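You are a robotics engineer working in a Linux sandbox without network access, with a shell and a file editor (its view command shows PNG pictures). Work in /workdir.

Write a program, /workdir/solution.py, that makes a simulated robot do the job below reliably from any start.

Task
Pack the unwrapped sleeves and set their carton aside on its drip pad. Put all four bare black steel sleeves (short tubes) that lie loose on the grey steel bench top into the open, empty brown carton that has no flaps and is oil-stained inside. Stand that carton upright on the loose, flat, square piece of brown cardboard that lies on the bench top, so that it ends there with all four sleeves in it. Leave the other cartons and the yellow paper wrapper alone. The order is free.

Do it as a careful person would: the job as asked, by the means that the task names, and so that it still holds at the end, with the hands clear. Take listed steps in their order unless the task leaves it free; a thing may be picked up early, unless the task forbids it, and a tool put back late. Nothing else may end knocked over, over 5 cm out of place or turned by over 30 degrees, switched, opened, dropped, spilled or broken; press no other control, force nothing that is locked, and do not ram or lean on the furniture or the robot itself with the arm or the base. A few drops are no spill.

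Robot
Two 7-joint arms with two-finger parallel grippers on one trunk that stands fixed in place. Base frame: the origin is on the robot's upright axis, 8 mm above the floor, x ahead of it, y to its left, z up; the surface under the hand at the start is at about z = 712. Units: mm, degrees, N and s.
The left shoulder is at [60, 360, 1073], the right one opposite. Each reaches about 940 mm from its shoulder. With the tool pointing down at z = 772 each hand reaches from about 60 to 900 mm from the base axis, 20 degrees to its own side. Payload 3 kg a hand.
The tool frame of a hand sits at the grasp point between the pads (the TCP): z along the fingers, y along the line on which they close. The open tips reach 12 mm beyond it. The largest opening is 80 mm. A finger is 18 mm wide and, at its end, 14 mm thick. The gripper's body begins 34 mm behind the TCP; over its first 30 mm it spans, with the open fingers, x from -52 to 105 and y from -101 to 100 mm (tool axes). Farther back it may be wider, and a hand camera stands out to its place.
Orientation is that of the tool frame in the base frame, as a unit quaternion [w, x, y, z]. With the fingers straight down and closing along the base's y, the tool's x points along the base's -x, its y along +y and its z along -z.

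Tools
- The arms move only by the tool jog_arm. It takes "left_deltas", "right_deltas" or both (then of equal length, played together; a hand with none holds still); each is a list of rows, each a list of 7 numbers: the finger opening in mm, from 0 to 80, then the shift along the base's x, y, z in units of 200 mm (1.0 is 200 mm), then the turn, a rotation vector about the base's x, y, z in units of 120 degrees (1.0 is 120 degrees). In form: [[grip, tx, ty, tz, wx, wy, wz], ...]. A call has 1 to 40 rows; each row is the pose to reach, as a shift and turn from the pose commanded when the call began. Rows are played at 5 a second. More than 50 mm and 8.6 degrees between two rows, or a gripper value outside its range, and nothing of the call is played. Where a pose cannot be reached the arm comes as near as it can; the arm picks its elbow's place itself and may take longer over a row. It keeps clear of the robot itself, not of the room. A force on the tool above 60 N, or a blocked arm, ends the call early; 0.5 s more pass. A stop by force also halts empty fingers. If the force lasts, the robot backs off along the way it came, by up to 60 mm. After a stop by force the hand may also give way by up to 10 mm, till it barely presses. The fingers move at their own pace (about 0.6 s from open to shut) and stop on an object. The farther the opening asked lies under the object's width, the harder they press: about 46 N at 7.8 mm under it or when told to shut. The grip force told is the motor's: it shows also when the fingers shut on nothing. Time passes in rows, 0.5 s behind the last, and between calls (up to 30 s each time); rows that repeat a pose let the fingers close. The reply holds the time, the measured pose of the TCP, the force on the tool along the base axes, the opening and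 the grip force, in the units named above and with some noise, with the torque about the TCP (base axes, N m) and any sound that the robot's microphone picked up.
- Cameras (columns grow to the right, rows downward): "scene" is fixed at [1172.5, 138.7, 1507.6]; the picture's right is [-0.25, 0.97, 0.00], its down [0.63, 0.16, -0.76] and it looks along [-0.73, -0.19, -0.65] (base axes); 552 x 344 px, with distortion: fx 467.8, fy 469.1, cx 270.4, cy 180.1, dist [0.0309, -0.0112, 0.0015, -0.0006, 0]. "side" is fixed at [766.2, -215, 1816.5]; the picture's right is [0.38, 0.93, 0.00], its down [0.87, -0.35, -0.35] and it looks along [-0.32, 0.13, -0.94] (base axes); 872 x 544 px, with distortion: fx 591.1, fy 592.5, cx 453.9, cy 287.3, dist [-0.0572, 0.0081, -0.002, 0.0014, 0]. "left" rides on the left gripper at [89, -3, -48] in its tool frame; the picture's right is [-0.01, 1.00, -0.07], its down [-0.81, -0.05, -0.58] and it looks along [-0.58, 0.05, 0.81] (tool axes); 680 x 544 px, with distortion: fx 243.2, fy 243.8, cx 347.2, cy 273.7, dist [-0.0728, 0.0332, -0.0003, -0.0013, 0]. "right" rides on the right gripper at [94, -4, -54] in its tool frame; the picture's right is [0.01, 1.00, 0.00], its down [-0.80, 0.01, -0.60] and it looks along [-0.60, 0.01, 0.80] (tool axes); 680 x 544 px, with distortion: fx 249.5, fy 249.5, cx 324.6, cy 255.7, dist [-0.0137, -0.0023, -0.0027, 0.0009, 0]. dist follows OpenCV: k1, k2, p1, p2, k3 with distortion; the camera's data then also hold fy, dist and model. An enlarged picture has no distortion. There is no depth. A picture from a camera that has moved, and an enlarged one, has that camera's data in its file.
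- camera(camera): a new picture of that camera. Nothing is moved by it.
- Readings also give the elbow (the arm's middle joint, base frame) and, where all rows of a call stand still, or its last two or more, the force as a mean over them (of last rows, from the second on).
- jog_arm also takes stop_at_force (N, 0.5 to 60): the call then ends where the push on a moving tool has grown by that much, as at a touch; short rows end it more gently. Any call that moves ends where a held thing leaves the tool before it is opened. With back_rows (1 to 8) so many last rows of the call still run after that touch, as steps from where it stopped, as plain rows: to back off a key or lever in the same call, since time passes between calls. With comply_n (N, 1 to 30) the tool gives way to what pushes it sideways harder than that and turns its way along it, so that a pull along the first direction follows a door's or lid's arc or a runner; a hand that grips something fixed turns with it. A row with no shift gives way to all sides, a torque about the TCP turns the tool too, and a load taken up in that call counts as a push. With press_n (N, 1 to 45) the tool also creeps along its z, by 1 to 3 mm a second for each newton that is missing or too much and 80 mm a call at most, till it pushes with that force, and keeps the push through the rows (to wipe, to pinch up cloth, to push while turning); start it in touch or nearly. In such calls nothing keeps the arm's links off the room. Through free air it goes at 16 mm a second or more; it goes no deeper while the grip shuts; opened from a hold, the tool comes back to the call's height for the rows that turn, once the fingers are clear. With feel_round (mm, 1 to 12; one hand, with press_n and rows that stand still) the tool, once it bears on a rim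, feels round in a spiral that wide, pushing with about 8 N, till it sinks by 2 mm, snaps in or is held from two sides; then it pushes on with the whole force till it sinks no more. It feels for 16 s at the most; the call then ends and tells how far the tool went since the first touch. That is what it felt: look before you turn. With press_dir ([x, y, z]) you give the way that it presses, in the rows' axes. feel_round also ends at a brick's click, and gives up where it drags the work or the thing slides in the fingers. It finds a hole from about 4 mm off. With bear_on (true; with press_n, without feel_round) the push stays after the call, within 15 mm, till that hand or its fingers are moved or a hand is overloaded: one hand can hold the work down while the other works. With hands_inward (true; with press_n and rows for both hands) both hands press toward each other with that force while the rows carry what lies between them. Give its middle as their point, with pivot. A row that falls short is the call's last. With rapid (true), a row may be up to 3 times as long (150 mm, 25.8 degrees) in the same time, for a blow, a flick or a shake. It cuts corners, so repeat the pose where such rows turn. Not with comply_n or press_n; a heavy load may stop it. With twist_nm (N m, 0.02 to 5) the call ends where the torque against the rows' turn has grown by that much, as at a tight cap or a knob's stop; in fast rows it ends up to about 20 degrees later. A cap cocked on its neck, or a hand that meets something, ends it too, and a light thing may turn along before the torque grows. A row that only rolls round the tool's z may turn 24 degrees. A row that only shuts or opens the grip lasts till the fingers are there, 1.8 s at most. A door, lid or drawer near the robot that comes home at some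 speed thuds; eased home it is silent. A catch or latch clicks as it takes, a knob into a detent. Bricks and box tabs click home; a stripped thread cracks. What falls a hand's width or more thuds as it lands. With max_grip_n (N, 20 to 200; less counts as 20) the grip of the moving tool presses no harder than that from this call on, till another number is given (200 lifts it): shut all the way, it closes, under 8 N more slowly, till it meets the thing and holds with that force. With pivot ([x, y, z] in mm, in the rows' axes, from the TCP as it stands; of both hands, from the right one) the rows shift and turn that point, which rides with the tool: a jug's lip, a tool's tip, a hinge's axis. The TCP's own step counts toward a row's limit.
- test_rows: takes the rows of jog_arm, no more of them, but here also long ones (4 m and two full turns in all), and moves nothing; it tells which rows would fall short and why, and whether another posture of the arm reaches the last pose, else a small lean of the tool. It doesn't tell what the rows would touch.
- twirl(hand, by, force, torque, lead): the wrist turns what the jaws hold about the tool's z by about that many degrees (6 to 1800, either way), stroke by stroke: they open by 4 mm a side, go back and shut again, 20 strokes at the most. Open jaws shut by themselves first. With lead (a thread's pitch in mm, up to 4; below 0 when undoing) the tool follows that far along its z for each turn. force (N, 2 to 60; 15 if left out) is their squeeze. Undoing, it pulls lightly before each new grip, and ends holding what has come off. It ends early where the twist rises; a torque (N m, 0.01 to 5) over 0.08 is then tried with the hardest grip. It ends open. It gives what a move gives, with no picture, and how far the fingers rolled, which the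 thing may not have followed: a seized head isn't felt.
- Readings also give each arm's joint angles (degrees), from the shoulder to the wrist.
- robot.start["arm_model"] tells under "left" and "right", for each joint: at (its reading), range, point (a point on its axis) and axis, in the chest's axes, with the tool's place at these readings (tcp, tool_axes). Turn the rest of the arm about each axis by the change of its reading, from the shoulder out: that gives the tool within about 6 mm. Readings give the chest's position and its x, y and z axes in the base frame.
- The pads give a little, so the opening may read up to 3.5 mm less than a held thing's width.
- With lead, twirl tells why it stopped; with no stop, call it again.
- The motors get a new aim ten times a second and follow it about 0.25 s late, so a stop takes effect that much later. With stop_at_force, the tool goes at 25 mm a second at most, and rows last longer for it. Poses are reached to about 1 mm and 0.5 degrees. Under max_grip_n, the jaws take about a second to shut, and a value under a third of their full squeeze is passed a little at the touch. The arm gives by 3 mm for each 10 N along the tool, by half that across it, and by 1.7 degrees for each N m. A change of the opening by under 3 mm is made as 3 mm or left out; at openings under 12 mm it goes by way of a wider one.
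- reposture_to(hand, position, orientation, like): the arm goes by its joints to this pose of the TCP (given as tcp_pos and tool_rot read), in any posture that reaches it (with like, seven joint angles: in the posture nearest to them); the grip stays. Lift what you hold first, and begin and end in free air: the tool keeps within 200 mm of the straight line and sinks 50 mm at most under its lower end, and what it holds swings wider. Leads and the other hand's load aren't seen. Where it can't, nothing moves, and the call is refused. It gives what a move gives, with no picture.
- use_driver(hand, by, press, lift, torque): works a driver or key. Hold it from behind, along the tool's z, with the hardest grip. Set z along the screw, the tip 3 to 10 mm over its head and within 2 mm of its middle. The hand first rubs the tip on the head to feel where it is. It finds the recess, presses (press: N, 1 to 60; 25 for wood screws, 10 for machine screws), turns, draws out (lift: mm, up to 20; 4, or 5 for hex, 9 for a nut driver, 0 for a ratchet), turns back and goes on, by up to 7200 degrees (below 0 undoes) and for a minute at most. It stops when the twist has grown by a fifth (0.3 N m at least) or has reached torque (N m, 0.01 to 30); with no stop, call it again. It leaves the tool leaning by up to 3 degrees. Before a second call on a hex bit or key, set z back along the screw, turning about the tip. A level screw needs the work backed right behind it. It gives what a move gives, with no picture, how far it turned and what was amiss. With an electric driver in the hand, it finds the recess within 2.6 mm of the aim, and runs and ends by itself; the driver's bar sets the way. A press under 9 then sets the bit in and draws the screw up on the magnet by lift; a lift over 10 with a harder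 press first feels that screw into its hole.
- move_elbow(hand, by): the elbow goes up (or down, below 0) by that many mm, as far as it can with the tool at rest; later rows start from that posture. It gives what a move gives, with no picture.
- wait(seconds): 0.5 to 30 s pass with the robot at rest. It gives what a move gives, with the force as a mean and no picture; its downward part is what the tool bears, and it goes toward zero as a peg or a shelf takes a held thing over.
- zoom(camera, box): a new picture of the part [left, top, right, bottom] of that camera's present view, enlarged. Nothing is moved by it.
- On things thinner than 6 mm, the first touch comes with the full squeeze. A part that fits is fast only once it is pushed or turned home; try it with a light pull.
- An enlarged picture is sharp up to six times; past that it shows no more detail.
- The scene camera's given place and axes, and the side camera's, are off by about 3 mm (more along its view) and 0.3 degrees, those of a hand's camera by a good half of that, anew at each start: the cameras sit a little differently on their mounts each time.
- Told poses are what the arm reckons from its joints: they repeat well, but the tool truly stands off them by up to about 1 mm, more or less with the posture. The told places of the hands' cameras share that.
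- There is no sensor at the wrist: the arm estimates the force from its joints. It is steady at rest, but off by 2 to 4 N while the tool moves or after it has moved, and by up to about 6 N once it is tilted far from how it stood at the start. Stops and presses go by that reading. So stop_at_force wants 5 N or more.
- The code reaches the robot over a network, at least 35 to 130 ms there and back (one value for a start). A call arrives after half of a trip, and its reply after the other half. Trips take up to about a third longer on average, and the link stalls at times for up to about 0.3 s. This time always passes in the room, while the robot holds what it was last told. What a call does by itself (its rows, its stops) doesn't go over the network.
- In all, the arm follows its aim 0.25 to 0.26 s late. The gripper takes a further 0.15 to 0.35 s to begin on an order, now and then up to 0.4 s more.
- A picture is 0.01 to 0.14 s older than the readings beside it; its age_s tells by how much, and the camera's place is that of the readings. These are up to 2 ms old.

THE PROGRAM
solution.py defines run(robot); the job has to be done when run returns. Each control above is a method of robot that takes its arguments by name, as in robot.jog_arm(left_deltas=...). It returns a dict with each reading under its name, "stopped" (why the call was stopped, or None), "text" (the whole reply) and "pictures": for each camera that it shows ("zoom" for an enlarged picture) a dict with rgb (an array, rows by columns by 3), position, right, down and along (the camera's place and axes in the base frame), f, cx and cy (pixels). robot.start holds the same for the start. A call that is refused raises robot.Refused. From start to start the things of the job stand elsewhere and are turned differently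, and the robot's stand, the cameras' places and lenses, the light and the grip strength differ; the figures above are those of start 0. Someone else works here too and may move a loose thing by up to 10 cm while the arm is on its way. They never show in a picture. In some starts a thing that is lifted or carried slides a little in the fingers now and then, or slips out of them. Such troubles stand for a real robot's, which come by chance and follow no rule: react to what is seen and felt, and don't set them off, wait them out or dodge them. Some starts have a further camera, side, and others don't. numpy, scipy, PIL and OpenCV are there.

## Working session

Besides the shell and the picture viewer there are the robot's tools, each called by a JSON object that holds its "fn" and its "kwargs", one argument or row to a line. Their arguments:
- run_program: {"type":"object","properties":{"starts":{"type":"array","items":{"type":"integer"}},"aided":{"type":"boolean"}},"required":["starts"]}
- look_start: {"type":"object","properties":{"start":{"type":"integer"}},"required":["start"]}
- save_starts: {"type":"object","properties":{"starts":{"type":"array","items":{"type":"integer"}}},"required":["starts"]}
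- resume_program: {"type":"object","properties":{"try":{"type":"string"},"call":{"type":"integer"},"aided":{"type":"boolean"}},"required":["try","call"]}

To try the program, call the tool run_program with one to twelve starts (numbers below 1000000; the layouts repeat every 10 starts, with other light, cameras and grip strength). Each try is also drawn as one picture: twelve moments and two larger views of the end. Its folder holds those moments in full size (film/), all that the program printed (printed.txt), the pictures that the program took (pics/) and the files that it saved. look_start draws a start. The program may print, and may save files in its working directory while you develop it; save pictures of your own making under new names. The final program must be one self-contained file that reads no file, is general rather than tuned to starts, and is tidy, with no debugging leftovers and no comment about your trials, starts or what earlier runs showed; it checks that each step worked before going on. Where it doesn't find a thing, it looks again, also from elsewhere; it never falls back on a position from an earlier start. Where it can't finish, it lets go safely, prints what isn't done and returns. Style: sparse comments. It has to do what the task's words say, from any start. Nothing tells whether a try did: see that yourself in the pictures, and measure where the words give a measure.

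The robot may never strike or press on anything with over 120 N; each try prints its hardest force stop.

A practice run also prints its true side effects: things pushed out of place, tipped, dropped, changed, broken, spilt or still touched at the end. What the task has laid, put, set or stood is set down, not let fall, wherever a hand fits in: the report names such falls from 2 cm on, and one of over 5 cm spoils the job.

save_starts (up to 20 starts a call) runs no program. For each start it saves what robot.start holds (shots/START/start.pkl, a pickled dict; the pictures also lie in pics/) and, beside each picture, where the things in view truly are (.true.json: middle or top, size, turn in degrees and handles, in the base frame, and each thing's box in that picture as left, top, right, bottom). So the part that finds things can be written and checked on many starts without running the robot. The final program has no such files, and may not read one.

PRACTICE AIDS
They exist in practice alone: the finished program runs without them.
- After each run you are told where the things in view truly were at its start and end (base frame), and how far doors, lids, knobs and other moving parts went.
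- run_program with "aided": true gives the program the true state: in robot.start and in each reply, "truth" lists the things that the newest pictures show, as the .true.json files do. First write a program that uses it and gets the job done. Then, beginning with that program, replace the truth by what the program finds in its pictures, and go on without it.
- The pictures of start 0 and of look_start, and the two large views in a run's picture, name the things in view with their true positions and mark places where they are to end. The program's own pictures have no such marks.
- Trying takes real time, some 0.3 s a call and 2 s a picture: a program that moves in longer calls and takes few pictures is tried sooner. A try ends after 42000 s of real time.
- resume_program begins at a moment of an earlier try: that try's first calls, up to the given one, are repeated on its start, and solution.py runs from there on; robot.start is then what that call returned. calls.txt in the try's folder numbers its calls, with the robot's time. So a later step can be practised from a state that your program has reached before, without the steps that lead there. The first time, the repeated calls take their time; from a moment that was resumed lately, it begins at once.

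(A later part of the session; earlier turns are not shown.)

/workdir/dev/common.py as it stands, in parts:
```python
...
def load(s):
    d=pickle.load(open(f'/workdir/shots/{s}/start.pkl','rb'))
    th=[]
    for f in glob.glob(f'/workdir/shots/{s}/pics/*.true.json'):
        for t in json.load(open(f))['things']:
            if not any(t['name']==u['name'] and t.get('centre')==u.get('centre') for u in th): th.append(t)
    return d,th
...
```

View /workdir/runs/025_start114/film.png

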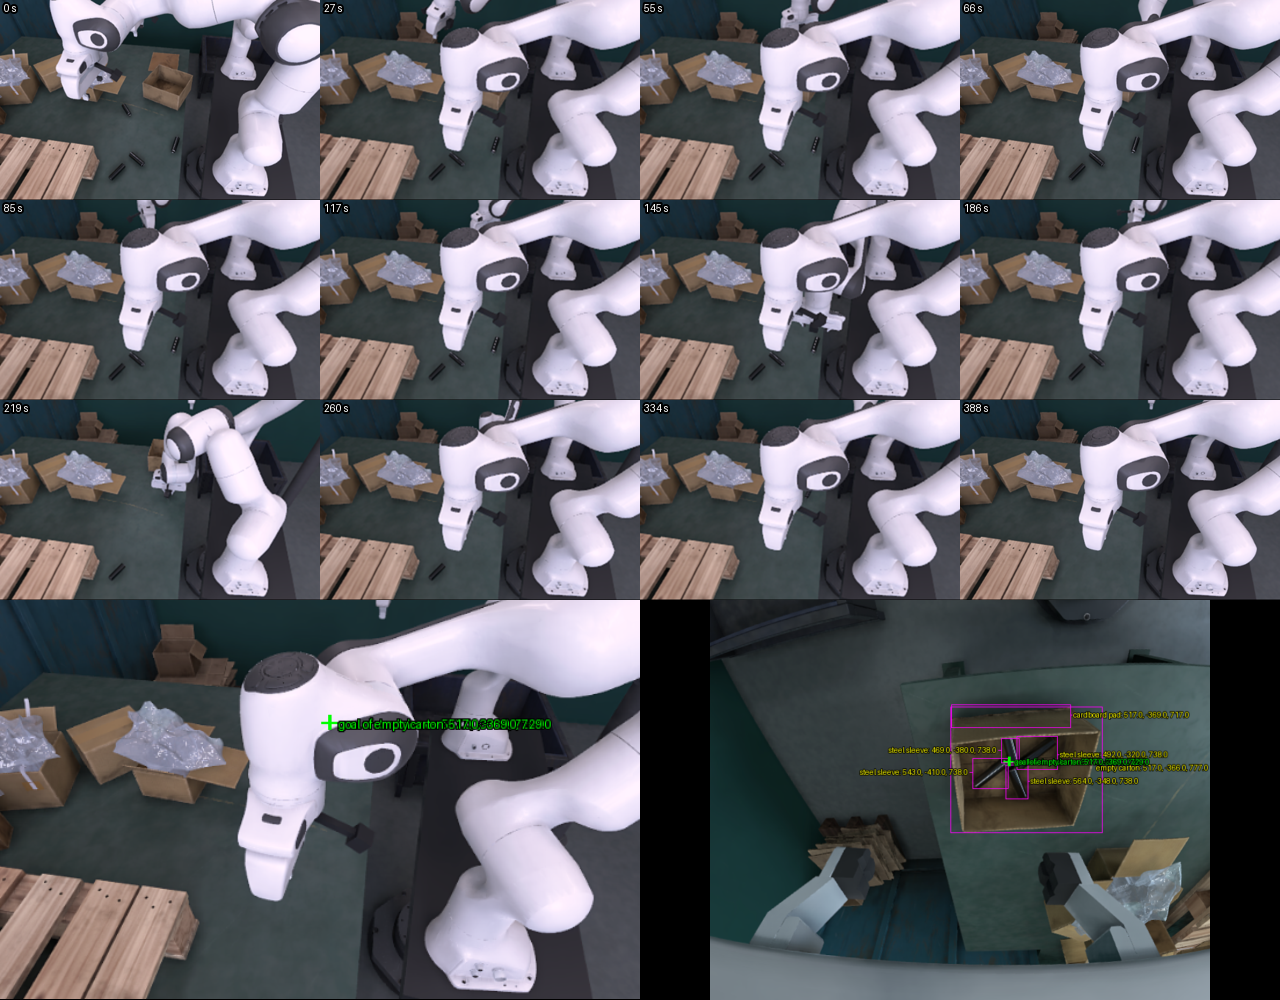

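{"fn": "run_program", "kwargs": {
  "starts": [120,121,122,123,124,125,126,127,128,129]
}}

```text
start 120: the program ran to its end; ended at 368 s after 177 calls; force stops 0; side effects: none; picture: runs/026_start120/film.png
truly, at the start (base frame, mm): steel sleeve middle [446.0, 319.0, 724.0], turned 2.0 degrees; empty carton middle [558.0, -23.0, 769.0], turned -178.0 degrees; steel sleeve middle [345.0, 112.0, 724.0], turned -6.0 degrees; steel sleeve middle [644.0, 166.0, 724.0], turned -92.0 degrees; steel sleeve middle [542.0, 164.0, 724.0], turned -53.0 degrees; cardboard pad middle [543.0, -351.0, 714.0], turned 178.0 degrees; flapped carton near flap middle [746.0, -25.0, 805.0], turned to 186.0 degrees (shut 0.0, open 186.0); flapped carton right flap middle [894.0, -144.0, 819.0], turned to 178.0 degrees (shut 0.0, open 178.0); crumpled plastic bag middle [902.0, -42.0, 834.0]
truly, at the end (base frame, mm): steel sleeve middle [563.0, -299.0, 735.0], turned -117.0 degrees; empty carton middle [544.0, -347.0, 774.0], turned -93.0 degrees; steel sleeve middle [537.0, -394.0, 735.0], turned -92.0 degrees; steel sleeve middle [584.0, -373.0, 735.0], turned 132.0 degrees; steel sleeve middle [504.0, -319.0, 735.0], turned -48.0 degrees; cardboard pad middle [543.0, -349.0, 714.0], turned 177.0 degrees
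truly, parts that move: flapped carton near flap turns from 0 (shut) to 186 (open) degrees: 186 at the start, 186 to 186 on the way, 186 at the end; flapped carton right flap turns from 0 (shut) to 178 (open) degrees: 178 at the start, 178 to 178 on the way, 178 at the end; flapped carton left flap turns from 0 (shut) to 130 (open) degrees: 130 at the start, 130 to 130 on the way, 130 at the end
Done: the carton stands on its pad with all four sleeves in it.

start 121: the program ran to its end; ended at 423 s after 185 calls; force stops 0; side effects: none; picture: runs/026_start121/film.png
truly, at the start (base frame, mm): steel sleeve middle [580.0, 196.0, 739.0], turned 1.0 degrees; empty carton middle [592.0, -12.0, 785.0], turned 112.0 degrees; steel sleeve middle [458.0, 370.0, 739.0], turned -123.0 degrees; steel sleeve middle [726.0, 361.0, 739.0], turned 147.0 degrees; steel sleeve middle [570.0, 431.0, 739.0], turned -175.0 degrees; cardboard pad middle [690.0, -348.0, 730.0], turned 176.0 degrees; flapped carton near flap middle [825.0, 0.0, 821.0], turned to 186.0 degrees (shut 0.0, open 186.0)
truly, at the end (base frame, mm): steel sleeve middle [640.0, -337.0, 750.0], turned 136.0 degrees; empty carton middle [687.0, -350.0, 790.0], turned 86.0 degrees; steel sleeve middle [689.0, -298.0, 750.0], turned -114.0 degrees; steel sleeve middle [702.0, -400.0, 750.0], turned -68.0 degrees; steel sleeve middle [740.0, -337.0, 750.0], turned -144.0 degrees; cardboard pad middle [689.0, -350.0, 730.0], turned 176.0 degrees
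truly, parts that move: flapped carton near flap turns from 0 (shut) to 186 (open) degrees: 186 at the start, 186 to 186 on the way, 186 at the end; flapped carton left flap turns from 0 (shut) to 130 (open) degrees: 130 at the start, 130 to 130 on the way, 130 at the end; flapped carton right flap turns from 0 (shut) to 178 (open) degrees: 178 at the start, 178 to 178 on the way, 178 at the end
Done: the carton stands on its pad with all four sleeves in it.

start 122: the program ran to its end; ended at 355 s after 162 calls; force stops 0; side effects: none; picture: runs/026_start122/film.png
truly, at the start (base frame, mm): steel sleeve middle [571.0, 101.0, 733.0], turned 95.0 degrees; empty carton middle [533.0, -107.0, 779.0], turned -4.0 degrees; steel sleeve middle [657.0, 370.0, 733.0], turned 23.0 degrees; steel sleeve middle [667.0, 142.0, 733.0], turned -172.0 degrees; steel sleeve middle [571.0, 290.0, 733.0], turned -169.0 degrees; cardboard pad middle [482.0, -372.0, 724.0], turned -114.0 degrees; flapped carton near flap middle [801.0, -67.0, 815.0], turned to 186.0 degrees (shut 0.0, open 186.0); crumpled plastic bag middle [956.0, -91.0, 843.0]; flapped carton right flap middle [943.0, -192.0, 828.0], turned to 178.0 degrees (shut 0.0, open 178.0); flapped carton left flap middle [958.0, 23.0, 850.0], turned to 130.0 degrees (shut 0.0, open 130.0)
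truly, at the end (base frame, mm): steel sleeve middle [492.0, -418.0, 744.0], turned -68.0 degrees; empty carton middle [484.0, -368.0, 784.0], turned -24.0 degrees; steel sleeve middle [437.0, -349.0, 744.0], turned 156.0 degrees; steel sleeve middle [538.0, -372.0, 744.0], turned -179.0 degrees; steel sleeve middle [485.0, -315.0, 744.0], turned -74.0 degrees; cardboard pad middle [484.0, -373.0, 724.0], turned -114.0 degrees
truly, parts that move: flapped carton near flap turns from 0 (shut) to 186 (open) degrees: 186 at the start, 186 to 186 on the way, 186 at the end; flapped carton right flap turns from 0 (shut) to 178 (open) degrees: 178 at the start, 178 to 178 on the way, 178 at the end; flapped carton left flap turns from 0 (shut) to 130 (open) degrees: 130 at the start, 130 to 130 on the way, 130 at the end
Done: the carton stands on its pad with all four sleeves in it.

start 123: the program ran to its end; ended at 349 s after 161 calls; force stops 0; side effects: none; picture: runs/026_start123/film.png
truly, at the start (base frame, mm): steel sleeve middle [386.0, 306.0, 732.0], turned -166.0 degrees; empty carton middle [408.0, -39.0, 777.0], turned 93.0 degrees; steel sleeve middle [508.0, 398.0, 732.0], turned 105.0 degrees; steel sleeve middle [550.0, 125.0, 732.0], turned 104.0 degrees; steel sleeve middle [586.0, 325.0, 732.0], turned 131.0 degrees; cardboard pad middle [409.0, -395.0, 722.0], turned 34.0 degrees; flapped carton near flap middle [744.0, -31.0, 814.0], turned to 186.0 degrees (shut 0.0, open 186.0); flapped carton right flap middle [882.0, -161.0, 827.0], turned to 178.0 degrees (shut 0.0, open 178.0); crumpled plastic bag middle [897.0, -60.0, 842.0]
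truly, at the end (base frame, mm): steel sleeve middle [394.0, -343.0, 743.0], turned -81.0 degrees; empty carton middle [409.0, -394.0, 782.0], turned 124.0 degrees; steel sleeve middle [435.0, -439.0, 743.0], turned -56.0 degrees; steel sleeve middle [377.0, -430.0, 743.0], turned -105.0 degrees; steel sleeve middle [461.0, -384.0, 743.0], turned -6.0 degrees; cardboard pad middle [409.0, -395.0, 722.0], turned 34.0 degrees
truly, parts that move: flapped carton near flap turns from 0 (shut) to 186 (open) degrees: 186 at the start, 186 to 186 on the way, 186 at the end; flapped carton right flap turns from 0 (shut) to 178 (open) degrees: 178 at the start, 178 to 178 on the way, 178 at the end; flapped carton left flap turns from 0 (shut) to 130 (open) degrees: 130 at the start, 130 to 130 on the way, 130 at the end
Done: the carton stands on its pad with all four sleeves in it.

start 124: the program ran to its end; ended at 412 s after 186 calls; force stops 0; side effects: none; picture: runs/026_start124/film.png
truly, at the start (base frame, mm): steel sleeve middle [615.0, 131.0, 727.0], turned 135.0 degrees; empty carton middle [427.0, -66.0, 772.0], turned -103.0 degrees; steel sleeve middle [309.0, 278.0, 727.0], turned -94.0 degrees; steel sleeve middle [463.0, 398.0, 727.0], turned -26.0 degrees; steel sleeve middle [526.0, 476.0, 727.0], turned -114.0 degrees; cardboard pad middle [519.0, -369.0, 717.0], turned 97.0 degrees; flapped carton near flap middle [742.0, 26.0, 809.0], turned to 186.0 degrees (shut 0.0, open 186.0); flapped carton right flap middle [896.0, -84.0, 822.0], turned to 178.0 degrees (shut 0.0, open 178.0)
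truly, at the end (base frame, mm): steel sleeve middle [541.0, -414.0, 738.0], turned 137.0 degrees; empty carton middle [523.0, -368.0, 777.0], turned -173.0 degrees; steel sleeve middle [474.0, -353.0, 738.0], turned -18.0 degrees; steel sleeve middle [573.0, -367.0, 738.0], turned -148.0 degrees; steel sleeve middle [540.0, -316.0, 738.0], turned -123.0 degrees; cardboard pad middle [519.0, -368.0, 717.0], turned 97.0 degrees
truly, parts that move: flapped carton near flap turns from 0 (shut) to 186 (open) degrees: 186 at the start, 186 to 186 on the way, 186 at the end; flapped carton right flap turns from 0 (shut) to 178 (open) degrees: 178 at the start, 178 to 178 on the way, 178 at the end; flapped carton left flap turns from 0 (shut) to 130 (open) degrees: 130 at the start, 130 to 130 on the way, 130 at the end
Done: the carton stands on its pad with all four sleeves in it.

start 125: the program ran to its end; ended at 305 s after 143 calls; force stops 0; side effects: none; picture: runs/026_start125/film.png
truly, at the start (base frame, mm): steel sleeve middle [399.0, -128.0, 722.0], turned 89.0 degrees; empty carton middle [598.0, -148.0, 768.0], turned -18.0 degrees; steel sleeve middle [540.0, 370.0, 722.0], turned -149.0 degrees; steel sleeve middle [554.0, 241.0, 722.0], turned -84.0 degrees; steel sleeve middle [654.0, 85.0, 722.0], turned 148.0 degrees; cardboard pad middle [583.0, -419.0, 713.0], turned 164.0 degrees; flapped carton near flap middle [789.0, -130.0, 804.0], turned to 186.0 degrees (shut 0.0, open 186.0)
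truly, at the end (base frame, mm): steel sleeve middle [583.0, -475.0, 734.0], turned -81.0 degrees; empty carton middle [580.0, -421.0, 773.0], turned 73.0 degrees; steel sleeve middle [592.0, -369.0, 734.0], turned 73.0 degrees; steel sleeve middle [535.0, -396.0, 734.0], turned -57.0 degrees; steel sleeve middle [634.0, -415.0, 734.0], turned -157.0 degrees; cardboard pad middle [583.0, -418.0, 713.0], turned 164.0 degrees
truly, parts that move: flapped carton near flap turns from 0 (shut) to 186 (open) degrees: 186 at the start, 186 to 186 on the way, 186 at the end; flapped carton left flap turns from 0 (shut) to 130 (open) degrees: 130 at the start, 130 to 130 on the way, 130 at the end; flapped carton right flap turns from 0 (shut) to 178 (open) degrees: 178 at the start, 178 to 178 on the way, 178 at the end
Done: the carton stands on its pad with all four sleeves in it.

start 126: the program ran to its end; ended at 421 s after 185 calls; force stops 0; side effects: none; picture: runs/026_start126/film.png
truly, at the start (base frame, mm): steel sleeve middle [404.0, 179.0, 736.0], turned -170.0 degrees; empty carton middle [558.0, -43.0, 781.0], turned -49.0 degrees; steel sleeve middle [701.0, 361.0, 736.0], turned 125.0 degrees; steel sleeve middle [650.0, 240.0, 736.0], turned 145.0 degrees; steel sleeve middle [530.0, 476.0, 736.0], turned -96.0 degrees; cardboard pad middle [598.0, -367.0, 726.0], turned 26.0 degrees; flapped carton near flap middle [801.0, 8.0, 817.0], turned to 186.0 degrees (shut 0.0, open 186.0); flapped carton right flap middle [952.0, -107.0, 830.0], turned to 178.0 degrees (shut 0.0, open 178.0)
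truly, at the end (base frame, mm): steel sleeve middle [604.0, -420.0, 747.0], turned -89.0 degrees; empty carton middle [598.0, -369.0, 786.0], turned -64.0 degrees; steel sleeve middle [637.0, -340.0, 747.0], turned 66.0 degrees; steel sleeve middle [545.0, -373.0, 747.0], turned 166.0 degrees; steel sleeve middle [580.0, -322.0, 746.0], turned -63.0 degrees; cardboard pad middle [598.0, -367.0, 726.0], turned 26.0 degrees
truly, parts that move: flapped carton near flap turns from 0 (shut) to 186 (open) degrees: 186 at the start, 186 to 186 on the way, 186 at the end; flapped carton right flap turns from 0 (shut) to 178 (open) degrees: 178 at the start, 178 to 178 on the way, 178 at the end; flapped carton left flap turns from 0 (shut) to 130 (open) degrees: 130 at the start, 130 to 130 on the way, 130 at the end
Done: the carton stands on its pad with all four sleeves in it.

start 127: the program ran to its end; ended at 403 s after 183 calls; force stops 0; side effects: none; picture: runs/026_start127/film.png
truly, at the start (base frame, mm): steel sleeve middle [375.0, 369.0, 727.0], turned 97.0 degrees; empty carton middle [512.0, -47.0, 773.0], turned 156.0 degrees; steel sleeve middle [628.0, 287.0, 727.0], turned 21.0 degrees; steel sleeve middle [355.0, 181.0, 727.0], turned -161.0 degrees; steel sleeve middle [639.0, 378.0, 727.0], turned -40.0 degrees; cardboard pad middle [493.0, -372.0, 718.0], turned -31.0 degrees; flapped carton near flap middle [770.0, 28.0, 809.0], turned to 186.0 degrees (shut 0.0, open 186.0); flapped carton right flap middle [924.0, -82.0, 822.0], turned to 178.0 degrees (shut 0.0, open 178.0)
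truly, at the end (base frame, mm): steel sleeve middle [458.0, -334.0, 738.0], turned 111.0 degrees; empty carton middle [493.0, -372.0, 778.0], turned -120.0 degrees; steel sleeve middle [548.0, -378.0, 738.0], turned -170.0 degrees; steel sleeve middle [483.0, -424.0, 738.0], turned 86.0 degrees; steel sleeve middle [518.0, -326.0, 738.0], turned -119.0 degrees; cardboard pad middle [493.0, -372.0, 718.0], turned -31.0 degrees
truly, parts that move: flapped carton near flap turns from 0 (shut) to 186 (open) degrees: 186 at the start, 186 to 186 on the way, 186 at the end; flapped carton right flap turns from 0 (shut) to 178 (open) degrees: 178 at the start, 178 to 178 on the way, 178 at the end; flapped carton left flap turns from 0 (shut) to 130 (open) degrees: 130 at the start, 130 to 130 on the way, 130 at the end
Done: the carton stands on its pad with all four sleeves in it.

start 128: the program ran to its end; ended at 328 s after 147 calls; force stops 0; side effects: none; picture: runs/026_start128/film.png
truly, at the start (base frame, mm): steel sleeve middle [351.0, -48.0, 725.0], turned -172.0 degrees; empty carton middle [536.0, -99.0, 770.0], turned 5.0 degrees; steel sleeve middle [453.0, 286.0, 725.0], turned -172.0 degrees; steel sleeve middle [665.0, 319.0, 725.0], turned 10.0 degrees; steel sleeve middle [405.0, 118.0, 725.0], turned -142.0 degrees; cardboard pad middle [638.0, -442.0, 715.0], turned -126.0 degrees; flapped carton near flap middle [748.0, -92.0, 806.0], turned to 186.0 degrees (shut 0.0, open 186.0); flapped carton right flap middle [882.0, -225.0, 819.0], turned to 178.0 degrees (shut 0.0, open 178.0); crumpled plastic bag middle [901.0, -125.0, 835.0]; flapped carton left flap middle [910.0, -12.0, 841.0], turned to 130.0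 degrees (shut 0.0, open 130.0); flapped carton middle [897.0, -111.0, 763.0], turned -97.0 degrees
truly, at the end (base frame, mm): steel sleeve middle [609.0, -395.0, 736.0], turned 119.0 degrees; empty carton middle [639.0, -441.0, 775.0], turned -36.0 degrees; steel sleeve middle [619.0, -488.0, 736.0], turned 95.0 degrees; steel sleeve middle [676.0, -476.0, 735.0], turned -35.0 degrees; steel sleeve middle [684.0, -415.0, 736.0], turned -165.0 degrees; cardboard pad middle [639.0, -444.0, 715.0], turned -126.0 degrees
truly, parts that move: flapped carton near flap turns from 0 (shut) to 186 (open) degrees: 186 at the start, 186 to 186 on the way, 186 at the end; flapped carton right flap turns from 0 (shut) to 178 (open) degrees: 178 at the start, 178 to 178 on the way, 178 at the end; flapped carton left flap turns from 0 (shut) to 130 (open) degrees: 130 at the start, 130 to 130 on the way, 130 at the end; lined carton right flap turns from 0 (shut) to 256 (open) degrees: 256 at the start, 256 to 256 on the way, 256 at the end
Done: the carton stands on its pad with all four sleeves in it.

start 129: the program ran to its end; ended at 313 s after 143 calls; force stops 0; side effects: none; picture: runs/026_start129/film.png
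truly, at the start (base frame, mm): steel sleeve middle [469.0, 193.0, 741.0], turned 71.0 degrees; empty carton middle [606.0, -186.0, 786.0], turned -5.0 degrees; steel sleeve middle [447.0, 313.0, 741.0], turned 11.0 degrees; steel sleeve middle [693.0, 272.0, 741.0], turned -2.0 degrees; steel sleeve middle [617.0, -4.0, 741.0], turned 138.0 degrees; cardboard pad middle [484.0, -468.0, 731.0], turned -165.0 degrees; flapped carton near flap middle [796.0, -101.0, 822.0], turned to 186.0 degrees (shut 0.0, open 186.0); flapped carton right flap middle [924.0, -241.0, 836.0], turned to 178.0 degrees (shut 0.0, open 178.0); crumpled plastic bag middle [947.0, -141.0, 851.0]
truly, at the end (base frame, mm): steel sleeve middle [431.0, -461.0, 752.0], turned 155.0 degrees; empty carton middle [485.0, -468.0, 791.0], turned -75.0 degrees; steel sleeve middle [474.0, -419.0, 752.0], turned 110.0 degrees; steel sleeve middle [528.0, -446.0, 752.0], turned 55.0 degrees; steel sleeve middle [481.0, -517.0, 752.0], turned 80.0 degrees; cardboard pad middle [485.0, -469.0, 731.0], turned -165.0 degrees
truly, parts that move: flapped carton near flap turns from 0 (shut) to 186 (open) degrees: 186 at the start, 186 to 186 on the way, 186 at the end; flapped carton right flap turns from 0 (shut) to 178 (open) degrees: 178 at the start, 178 to 178 on the way, 178 at the end; flapped carton left flap turns from 0 (shut) to 130 (open) degrees: 130 at the start, 130 to 130 on the way, 130 at the end
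Done: the carton stands on its pad with all four sleeves in it.
```

```bash
cd /workdir && cat dev/odd.py; ls runs/025_start112; head -c 1500 runs/025_start112/calls.txt; echo; for d in runs/025_* runs/026_*; do echo "== $d $(grep -ci 'left the tool' $d/calls.txt) $(grep -ci 'thud' $d/calls.txt)"; done
```

```text
import sys,re,glob
for pat in sys.argv[1:]:
  for d in sorted(glob.glob('/workdir/runs/'+pat)):
    L=open(d+'/trace.txt').read().split('\n')
    print('==',d.split('/')[-1],'relays',sum(' lay_out' in x for x in L),'carries',sum('plan_carry' in x for x in L),L[-2])
    for x in L:
        m=re.search(r'touch_down .*-> (-?[\d.]+)',x)
        g=re.search(r'plan_grasp.*\|(-?\d+),(-?\d+),.* c(-?\d+)',x)
        if ('False' in x and 'plan_grasp' not in x) or any(k in x for k in (' lost',' JOG',' TEST',' search',' scout','match_pad','[None','!!')) or (m and abs(float(m.group(1)))>4) or (g and (int(g.group(2)) or int(g.group(3))<19)):
            print('  ',x[:230])
calls.txt
film
film.png
pics
printed.txt
solution.py
1 2.6 s jog_arm
2 3.7 s jog_arm
3 3.8 s camera
4 9.0 s jog_arm
5 9.0 s camera
6 11.4 s jog_arm
7 11.4 s camera
8 17.0 s jog_arm
9 18.7 s jog_arm
10 18.7 s camera
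11 23.9 s jog_arm
12 24.0 s camera
13 26.3 s jog_arm
14 26.4 s camera
15 30.8 s test_rows
16 34.1 s jog_arm
17 34.2 s camera
18 35.4 s jog_arm
19 35.5 s camera
20 36.9 s jog_arm
21 39.0 s jog_arm
22 39.0 s camera
23 44.6 s jog_arm
24 44.7 s camera
25 45.7 s test_rows
26 50.0 s jog_arm
27 50.0 s camera
28 51.2 s jog_arm
29 51.3 s camera
30 55.3 s jog_arm
31 58.0 s jog_arm
32 58.0 s camera
33 59.6 s jog_arm
34 63.8 s jog_arm
35 65.7 s jog_arm
36 67.5 s jog_arm
37 69.1 s jog_arm
38 70.4 s jog_arm
39 72.7 s jog_arm
40 72.7 s camera
41 78.3 s jog_arm
42 78.3 s camera
43 84.5 s jog_arm
44 84.5 s camera
45 87.1 s test_rows
46 88.3 s jog_arm
47 89.8 s jog_arm
48 89.9 s camera
49 94.0 s jog_arm
50 95.9 s jog_arm
51 96.7 s jog_arm
52 98.2 s jog_arm
53 105.0 s jog_arm
54 105.0 s camera
55 106.1 s jog_arm
56 112.6 s jog_arm
57 114.1 s jog_arm
58 115.8 s jog_arm
59 117.6 s jog_arm
60 119.2 s jog_arm
61 121.1 s jog_arm
62 122.9 s jog_arm
63 124.5 s jog_arm
64 124.5 s camera
65 130.2 s jog_arm
66 133.5 s jog_arm
67 133.6 s camera
68 136.2 s test_rows
69 137.4 s jog_arm
70 138.9 s jog_arm
71 139.0 s camera
72 143.1 s jog_arm
73 145.1 s jog_arm
74 145.9 s jog_arm
75 147.6 s jog_arm
76 147.7 s test_rows
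77 151.0 s jog_arm
78 153.6 s jog_arm
79 155.3 s jog_arm
80 156.7 s jog_arm
81 157.8 s jog_arm
82 162.5 s jog_arm
83 165.8 s jog_arm

== runs/025_start110 0 0
== runs/025_start111 0 0
== runs/025_start112 0 0
== runs/025_start113 0 0
== runs/025_start114 0 0
== runs/025_start115 0 0
== runs/025_start116 0 0
== runs/025_start117 0 0
== runs/025_start118 0 0
== runs/025_start119 0 0
== runs/026_start120 0 0
== runs/026_start121 0 0
== runs/026_start122 0 0
== runs/026_start123 0 0
== runs/026_start124 0 0
== runs/026_start125 0 0
== runs/026_start126 0 0
== runs/026_start127 0 0
== runs/026_start128 0 0
== runs/026_start129 0 0
```

```bash
cd /workdir && for d in runs/025_* runs/026_*; do echo "$d scene: $(ls $d/pics | grep scene | grep png | tr '\n' ' ')"; awk '{printf "%s", substr($4,1,1)}' $d/calls.txt; echo; done; cat dev/dbg.py | head -80
```

```text
runs/025_start110 scene: 000_scene.png 024_scene.png 028_scene.png 
jjcjcjcjjcjcjctjcjcjjcjjjjjjjcjcjctjjcjjjjjcjjjjjjjjjcjjctjjcjjjjtjjjjjjjctjjcjjjjjcjjjjjjjjjcjctjjcjjjjjcjjjjjjjjjcjjctjjcjjjjtjjjjjjjctjjcjjjjjcjjjjjjjjjcjcjcj
runs/025_start111 scene: 000_scene.png 024_scene.png 028_scene.png 
jjcjcjcjjcjcjctjcjcjjcjjjjjjjcjcjctjjcjjjjjcjjjjjjjjjcjjcjcjctjjcjjjjtjjjjjjjctjjcjjjjjcjjjjjjjjjcjjctjjcjjjjtjjjjjjjctjjcjjjjjcjjjjjjjjjcjjctjjcjjjjtjjjjjjjctjjcjjjjjcjjjjjjjjjcjcjcj
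runs/025_start112 scene: 000_scene.png 023_scene.png 035_scene.png 039_scene.png 
jjcjcjcjjcjcjctjcjcjjcjctjcjcjjcjjjjjjjcjcjctjjcjjjjjcjjjjjjjjjcjjctjjcjjjjtjjjjjjjctjjcjjjjjcjjjjjjjjjcjjctjjcjjjjtjjjjjjjctjjcjjjjjcjjjjjjjjjcjjctjjcjjjjtjjjjjjjctjjcjjjjjjcjjjjjjjjjcjcjcj
runs/025_start113 scene: 000_scene.png 024_scene.png 028_scene.png 
jjcjcjcjjcjcjctjcjcjjcjjjjjjjcjcjctjjcjjjjjcjjjjjjjjjcjctjjcjjjjjcjjjjjjjjjcjjctjjcjjjjtjjjjjjjctjjcjjjjjcjjjjjjjjjcjjctjjcjjjjtjjjjjjjctjjcjjjjjcjjjjjjjjjcjcjcj
runs/025_start114 scene: 000_scene.png 023_scene.png 036_scene.png 040_scene.png 
jjcjcjcjjcjcjctjcjcjjjcjctjcjcjjcjjjjjjjcjcjctjjcjjjjjcjjjjjjjjjcjctjjcjjjjjcjjjjjjjjjcjjctjjcjjjjtjjjjjjjctjjcjjjjjcjjjjjjjjjcjjcjcjctjjcjjjjtjjjjjjjctjjcjjjjjcjjjjjjjjjcjcjcj
runs/025_start115 scene: 000_scene.png 024_scene.png 028_scene.png 
jjcjcjcjjcjcjctjcjcjjcjjjjjjjcjcjctjjcjjjjjcjjjjjjjjjcjctjjcjjjjjcjjjjjjjjjcjctjjcjjjjjcjjjjjjjjjcjjctjjcjjjjtjjjjjjjctjjcjjjjjcjjjjjjjjjcjcjcj
runs/025_start116 scene: 000_scene.png 023_scene.png 027_scene.png 
jjcjcjcjjcjcjctjcjcjjcjjjjjjjcjcjctjjcjjjjjcjjjjjjjjjcjjctjjcjjjjtjjjjjjjctjjcjjjjjcjjjjjjjjjcjjcjcjctjjcjjjjtjjjjjjjctjjcjjjjjcjjjjjjjjjcjjctjjcjjjjtjjjjjjjctjjcjjjjjcjjjjjjjjjcjcjcj
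runs/025_start117 scene: 000_scene.png 024_scene.png 028_scene.png 
jjcjcjcjjcjcjctjcjcjjcjjjjjjjcjcjctjjcjjjjjcjjjjjjjjjcjjctjjcjjjjtjjjjjjjctjjcjjjjjcjjjjjjjjjcjjctjjcjjjjtjjjjjjjctjjcjjjjjcjjjjjjjjjcjjcjcjctjjcjjjjtjjjjjjjctjjcjjjjjcjjjjjjjjjcjcjcj
runs/025_start118 scene: 000_scene.png 023_scene.png 027_scene.png 
jjcjcjcjjcjcjctjcjcjjcjjjjjjjcjcjctjjcjjjjjcjjjjjjjjjcjctjjcjjjjjcjjjjjjjjjcjctjjcjjjjjcjjjjjjjjjcjjcjcjctjjcjjjjtjjjjjjjctjjcjjjjjcjjjjjjjjjcjcjcj
runs/025_start119 scene: 000_scene.png 024_scene.png 028_scene.png 
jjcjcjcjjcjcjctjcjcjjcjjjjjjjcjcjctjjcjjjjjcjjjjjjjjjcjctjjcjjjjjcjjjjjjjjjcjjctjjcjjjjtjjjjjjjctjjcjjjjjcjjjjjjjjjcjctjjcjjjjjcjjjjjjjjjcjcjcj
runs/026_start120 scene: 000_scene.png 023_scene.png 027_scene.png 
jjcjcjcjjcjcjctjcjcjjcjjjjjjjcjcjctjjcjjjjjcjjjjjjjjjcjcttttttttttttjjcjctjjcjjjjtjjjjjjjctjjcjjjjjcjjjjjjjjjcjctjjcjjjjjcjjjjjjjjjcjjctjjcjjjjtjjjjjjjctjjcjjjjjcjjjjjjjjjcjcjcj
runs/026_start121 scene: 000_scene.png 024_scene.png 028_scene.png 
jjcjcjcjjcjcjctjcjcjjcjjjjjjjcjcjctjjcjjjjjcjjjjjjjjjcjjcjcjctjjcjjjjtjjjjjjjctjjcjjjjjcjcjjjjjjjjjcjjctjjcjjjjtjjjjjjjctjjcjjjjjcjjjjjjjjjcjjctjjcjjjjtjjjjjjjctjjcjjjjjcjjjjjjjjjcjcjcj
runs/026_start122 scene: 000_scene.png 023_scene.png 027_scene.png 
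jjcjcjcjjcjcjctjcjcjjcjjjjjjjcjcjctjjcjjjjjcjjjjjjjjjcjctjjcjjjjjcjjjjjjjjjcjjctjjcjjjjtjjjjjjjctjjcjjjjjcjjjjjjjjjcjjctjjcjjjjtjjjjjjjctjjcjjjjjjcjjjjjjjjjcjcjcj
runs/026_start123 scene: 000_scene.png 024_scene.png 028_scene.png 
jjcjcjcjjcjcjctjcjcjjcjjjjjjjcjcjctjjcjjjjjcjjjjjjjjjcjctjjcjjjjjcjjjjjjjjjcjjctjjcjjjjtjjjjjjjctjjcjjjjjcjjjjjjjjjcjjctjjcjjjjtjjjjjjjctjjcjjjjjcjjjjjjjjjcjcjcj
runs/026_start124 scene: 000_scene.png 024_scene.png 037_scene.png 041_scene.png 
jjcjcjcjjcjcjctjcjcjjjcjctjcjcjjcjjjjjjjcjcjctjjcjjjjjcjjjjjjjjjcjctjjcjjjjjcjjjjjjjjjcjjctjjcjjjjtjjjjjjjctjjcjjjjjcjjjjjjjjjcjjcjcjcttjjcjjjjtjjjjjjjctjjcjjjjjcjjjjjjcjcjjjjjjjjjcjcjcj
runs/026_start125 scene: 000_scene.png 024_scene.png 028_scene.png 
jjcjcjcjjcjcjctjcjcjjcjjjjjjjcjcjctjjcjjjjjcjjjjjjjjjcjctjjcjjjjjcjjjjjjjjjcjctjjcjjjjjcjjjjjjjjjcjjctjjcjjjjtjjjjjjjctjjcjjjjjcjjjjjjjjjcjcjcj
runs/026_start126 scene: 000_scene.png 023_scene.png 027_scene.png 
jjcjcjcjjcjcjctjcjcjjcjjjjjjjcjcjjctjjcjjjjjjcjjjjjjjjjcjjctjjcjjjjtjjjjjjjctjjcjjjjjcjjjjjjjjjcjjcjcjctjjcjjjjtjjjjjjjctjjcjjjjjcjjjjjjjjjcjjctjjcjjjjtjjjjjjjctjjcjjjjjcjjjjjjjjjcjcjcj
runs/026_start127 scene: 000_scene.png 024_scene.png 028_scene.png 
jjcjcjcjjcjcjctjcjcjjcjjjjjjjcjcjctjjcjjjjjcjjjjjjjjjcjjctjjcjjjjtjjjjjjjctjjcjjjjjcjjjjjjjjjcjjctjjcjjjjtjjjjjjjctjjcjjjjjcjjjjjjjjjcjjcjcjctjjcjjjjtjjjjjjjctjjcjjjjjcjjjjjjjjjcjcjcj
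runs/026_start128 scene: 000_scene.png 023_scene.png 027_scene.png 
jjcjcjcjjcjcjctjcjcjjcjjjjjjjcjcjctjjcjjjjjcjjjjjjjjjcjctjjcjjjjjcjjjjjjjjjcjctjjcjjjjjcjjjjjjjjjcjjcjcjctjjcjjjjtjjjjjjjctjjcjjjjjcjjjjjjjjjcjcjcj
runs/026_start129 scene: 000_scene.png 023_scene.png 027_scene.png 
jjcjcjcjjcjcjctjcjcjjcjjjjjjjcjcjctjjcjjjjjcjjjjjjjjjcjctjjcjjjjjcjjjjjjjjjcjjctjjcjjjjtjjjjjjjctjjcjjjjjcjjjjjjjjjcjctjjcjjjjjcjjjjjjjjjcjcjcj


# ======== development only
import pickle as _pk, sys as _sys, time as _time
np.set_printoptions(precision=1, suppress=True, linewidth=200)
_LOG, _OUT, _ST = [], [], {}
def _f(x):
    if isinstance(x, Thing): return f"<{x.xy[0]:.0f},{x.xy[1]:.0f},{x.yaw:.0f} z{x.foot:.0f}>"
    if isinstance(x, Pose): return f"P({x.pos[0]:.0f},{x.pos[1]:.0f},{x.pos[2]:.0f}|{x.yaw:.0f},{x.pitch:.0f},{x.roll:.0f})"
    if isinstance(x, Grasp): return f"G({x.arm.name[0]} {_f(x.pose)} d{x.offset:.0f} o{x.opening:.0f} c{x.clearance:.0f})"
    if isinstance(x, Slot): return f"S({_f(x.pose)} d{x.offset:.0f})"
    if isinstance(x, Arm): return x.name[0]
    if isinstance(x, (View, Job)): return ""
    if isinstance(x, (list, tuple)): return "[" + " ".join(_f(v) for v in x) + "]"
    if isinstance(x, (float, np.floating)): return f"{x:.2f}"
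    return str(x).replace("\n", "")
def _say(*a): _OUT.append(f"{_ST.get('clock', 0):.0f} " + " ".join(str(v) for v in a))
def _trace(owner, name, args=True, after=None):
    fn = getattr(owner, name) if not isinstance(owner, dict) else owner[name]
    def w(*a, **k):
        r = fn(*a, **k)
        if name in ('find_lying', 'find_standing'): r = list(r)
        _say(name, _f(a) if args else "", "->", _f(r), after(*a) if after else "")
        return r
    owner.__setitem__(name, w) if isinstance(owner, dict) else setattr(owner, name, w)
for _n in ("find_lying", "find_standing", "find_packed", "find_held", "choose_slot", "match_pad", "find_box"): _trace(globals(), _n, False)
for _n in ("plan_grasp", "plan_carry", "examine", "pick", "pack", "lay_out", "lost", "scout", "search", "rake", "carton_shifted", "examine_standing", "make_room", "correct_bench"): _trace(Job, _n, _n in ("examine", "scout", "examine_standing", "correct_bench"))
_trace(Job, "refit_carton", False, lambda j, *a: _f(j.carton))
for _n in ("inspect", "survey"): _trace(Job, _n, False, lambda j, *a: _f([j.carton, j.carton.size, j.pad]))
_trace(Arm, "touch_down")
_look = Arm.look
def _look2(self, camera=None):
    v = _look(self, camera)
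    tags = [_sys._getframe(i).f_code.co_name for i in (1, 2, 3)]
    _LOG.append(dict(tag=tags, camera=camera, hand=self.name, pic=_ST["pic"], pos=self.pose.pos, rot=self.pose.axes, gap=self.gap, truth=_ST["truth"], clock=_ST.get("clock"), carton=_ST["job"].carton and vars(_ST["job"].carton).copy(), pad=_ST["job"].pad and vars(_ST["job"].pad).copy(), bench=_ST["job"].bench))
    T = [f"{t['name'][0]}({t['centre'][0]:.0f},{t['centre'][1]:.0f},{t['centre'][2]:.0f},{t['yaw']:.0f},t{t['tilt']})" for t in _ST["truth"] if t["name"] in ("steel sleeve", "empty carton", "cardboard pad")]
    new = [t for t in T if t not in _ST.setdefault("T", set())]; _ST["T"].update(T)
    _say(f"  pic{len(_LOG) - 1} c{_ST['n']}", self.name[0], tags[0] if tags[0] != "look_from" else tags[1], *new)
    return v
Arm.look = _look2
_work = Job.work
def _work2(self):
    try: _work(self)
    except Exception:
        import traceback; _say("!!", traceback.format_exc()); raise
Job.work = _work2
_init = Job.__init__
def _init2(self, robot): _ST["job"] = self; _init(self, robot)
Job.__init__ = _init2
class _Robot:
    def __init__(self, r): self._r = r; self.start = r.start; self.Refused = r.Refused
    def __getattr__(self, n):
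        def call(**k):
            r = getattr(self._r, n)(**k); _ST["n"] = _ST.get("n", 0) + 1
            if "clock" in r: _ST["clock"] = r["clock"]
            if n == "camera": _ST["pic"] = r["pictures"][k["camera"]]; _ST["truth"] = r.get("truth", [])
            if n == "test_rows" and "would fall short:" in r["text"]: _say("   TEST", r["text"][:230])
            if n == "jog_arm":
                extra = [l[:150] for l in r["text"].split("\n") if not l.startswith(("left_", "right_", "chest", "clock", "left joints", "right joints")) and "changed by as much" not in l]
                who = [_sys._getframe(i).f_code.co_name for i in range(2, 6)]
                if extra or (r["stopped"] and "touch_down" not in who): _say("   JOG", f"c{_ST['n']}", who[2:], (r["stopped"] or "")[:90], extra)
            return r
        return call
_run = run
def run(robot):
    t = _time.process_time()
    try: _run(_Robot(robot))
    finally:
        open("trace.txt", "w").write("\n".join(_OUT) + f"\ncpu {_time.process_time() - t:.0f}\n")
        for e in _LOG: e["pic"] = {k: v for k, v in e["pic"].items() if k != "rgb"}
        _pk.dump(_LOG, open("log.pkl", "wb"))
```

```bash
cd /workdir && cp solution.py dev/good_026.py && cmp solution.py runs/026_start124/solution.py && python3 - <<'E'
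from PIL import Image
import glob
rows=[]
for d in ('025_start112','025_start114','026_start124'):
    f=sorted(glob.glob(f'runs/{d}/pics/*_scene.png'))[:3]
    rows.append([Image.open(x).convert('RGB').resize((552,344)) for x in f])
im=Image.new('RGB',(552*3,344*3))
for r,row in enumerate(rows):
    for c,x in enumerate(row): im.paste(x,(552*c,344*r))
im.save('dev/final_scene_checks.png')
E
sed -n 18,26p runs/025_start114/calls.txt; echo; sed -n 18,26p runs/026_start124/calls.txt; echo; sed -n 152,186p runs/026_start124/calls.txt; ls runs/026_start124/pics | grep png | tail -9
```

```text
18 38.8 s jog_arm
19 38.9 s camera
20 41.2 s jog_arm
21 42.6 s jog_arm
22 49.5 s jog_arm
23 49.5 s camera
24 55.0 s jog_arm
25 55.1 s camera
26 56.1 s test_rows

18 39.4 s jog_arm
19 39.5 s camera
20 41.6 s jog_arm
21 43.0 s jog_arm
22 49.9 s jog_arm
23 50.0 s camera
24 55.4 s jog_arm
25 55.5 s camera
26 56.1 s test_rows

152 332.2 s camera
153 335.2 s test_rows
154 336.4 s jog_arm
155 338.1 s jog_arm
156 338.2 s camera
157 342.6 s jog_arm
158 344.6 s jog_arm
159 345.4 s jog_arm
160 347.1 s jog_arm
161 351.5 s jog_arm
162 351.6 s camera
163 352.8 s jog_arm
164 359.2 s jog_arm
165 360.8 s jog_arm
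166 362.4 s jog_arm
167 364.1 s jog_arm
168 365.9 s jog_arm
169 366.1 s camera
170 367.5 s jog_arm
171 367.6 s camera
172 374.6 s jog_arm
173 380.9 s jog_arm
174 382.5 s jog_arm
175 384.6 s jog_arm
176 386.2 s jog_arm
177 387.6 s jog_arm
178 389.5 s jog_arm
179 391.4 s jog_arm
180 392.7 s jog_arm
181 392.9 s camera
182 404.3 s jog_arm
183 404.4 s camera
184 409.3 s jog_arm
185 409.4 s camera
186 411.9 s jog_arm
169_left.png
183_right.png
188_right.png
194_right.png
202_right.png
204_right.png
215_right.png
218_right.png
220_right.png
```

View /workdir/dev/final_scene_checks.png

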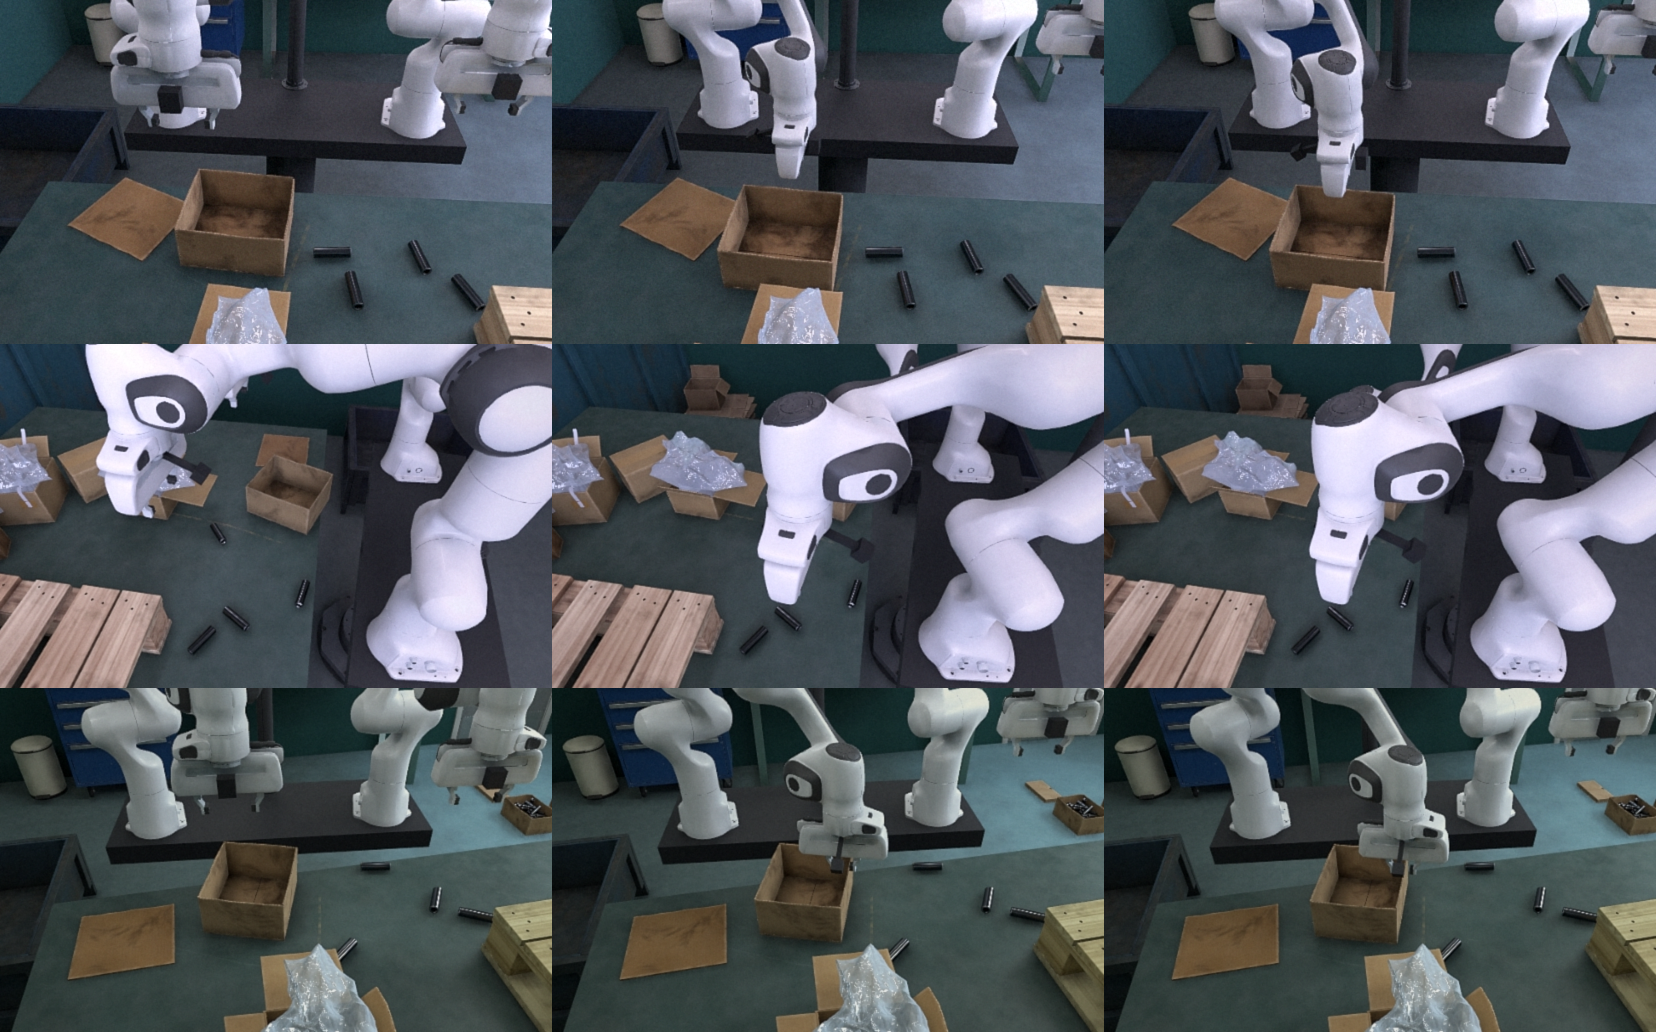

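```bash
cd /workdir && python3 - <<'E'
from PIL import Image
import glob,json
fs=[]
for d in sorted(glob.glob('runs/025_*')+glob.glob('runs/026_*')):
    f=sorted(glob.glob(f'{d}/pics/*_scene.png'))[1]; fs.append(f)
    print(d[-3:],[round(v) for v in json.load(open(f[:-4]+'.json'))['position']],end='; ')
im=Image.new('RGB',(330*5,206*4))
for i,f in enumerate(fs): im.paste(Image.open(f).convert('RGB').resize((330,206)),(330*(i%5),206*(i//5)))
im.save('dev/final_scene_all.png')
P=[[round(v) for v in json.load(open(f))['position']] for f in sorted(glob.glob('shots/*/pics/*scene.json'))]
print(len(P)); print(sorted(P,key=lambda p:p[1]))
d='runs/026_start124/pics/'
print(sorted(x.split('/')[-1] for x in glob.glob(d+'*.png'))[-16:])
E
```

```text
110 [1027, 390, 1528]; 111 [1640, 457, 1639]; 112 [1260, 12, 1517]; 113 [1149, -52, 1611]; 114 [260, 795, 1559]; 115 [1054, -260, 1765]; 116 [757, 830, 1534]; 117 [-13, -806, 1432]; 118 [1261, -65, 1638]; 119 [1220, -580, 1973]; 120 [1039, 21, 1689]; 121 [1079, -402, 1725]; 122 [439, -683, 1698]; 123 [1246, 22, 1474]; 124 [1276, -45, 1479]; 125 [128, 798, 1440]; 126 [1372, 140, 1473]; 127 [1146, 126, 1607]; 128 [107, -970, 1487]; 129 [1310, -307, 1441]; 20
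[[668, -1149, 1771], [479, -876, 1442], [992, -723, 1511], [752, -711, 1676], [724, -569, 1740], [1538, -510, 1666], [1004, -490, 1720], [1058, -300, 1802], [1521, -202, 1897], [1251, -131, 1463], [1212, -8, 1553], [1146, 19, 1662], [1172, 139, 1508], [1071, 178, 1697], [1209, 259, 1586], [1013, 298, 1663], [1094, 492, 1458], [827, 654, 1419], [162, 770, 1432], [618, 796, 1479]]
['133_right.png', '137_right.png', '144_right.png', '155_right.png', '159_left.png', '161_left.png', '164_left.png', '169_left.png', '183_right.png', '188_right.png', '194_right.png', '202_right.png', '204_right.png', '215_right.png', '218_right.png', '220_right.png']
```

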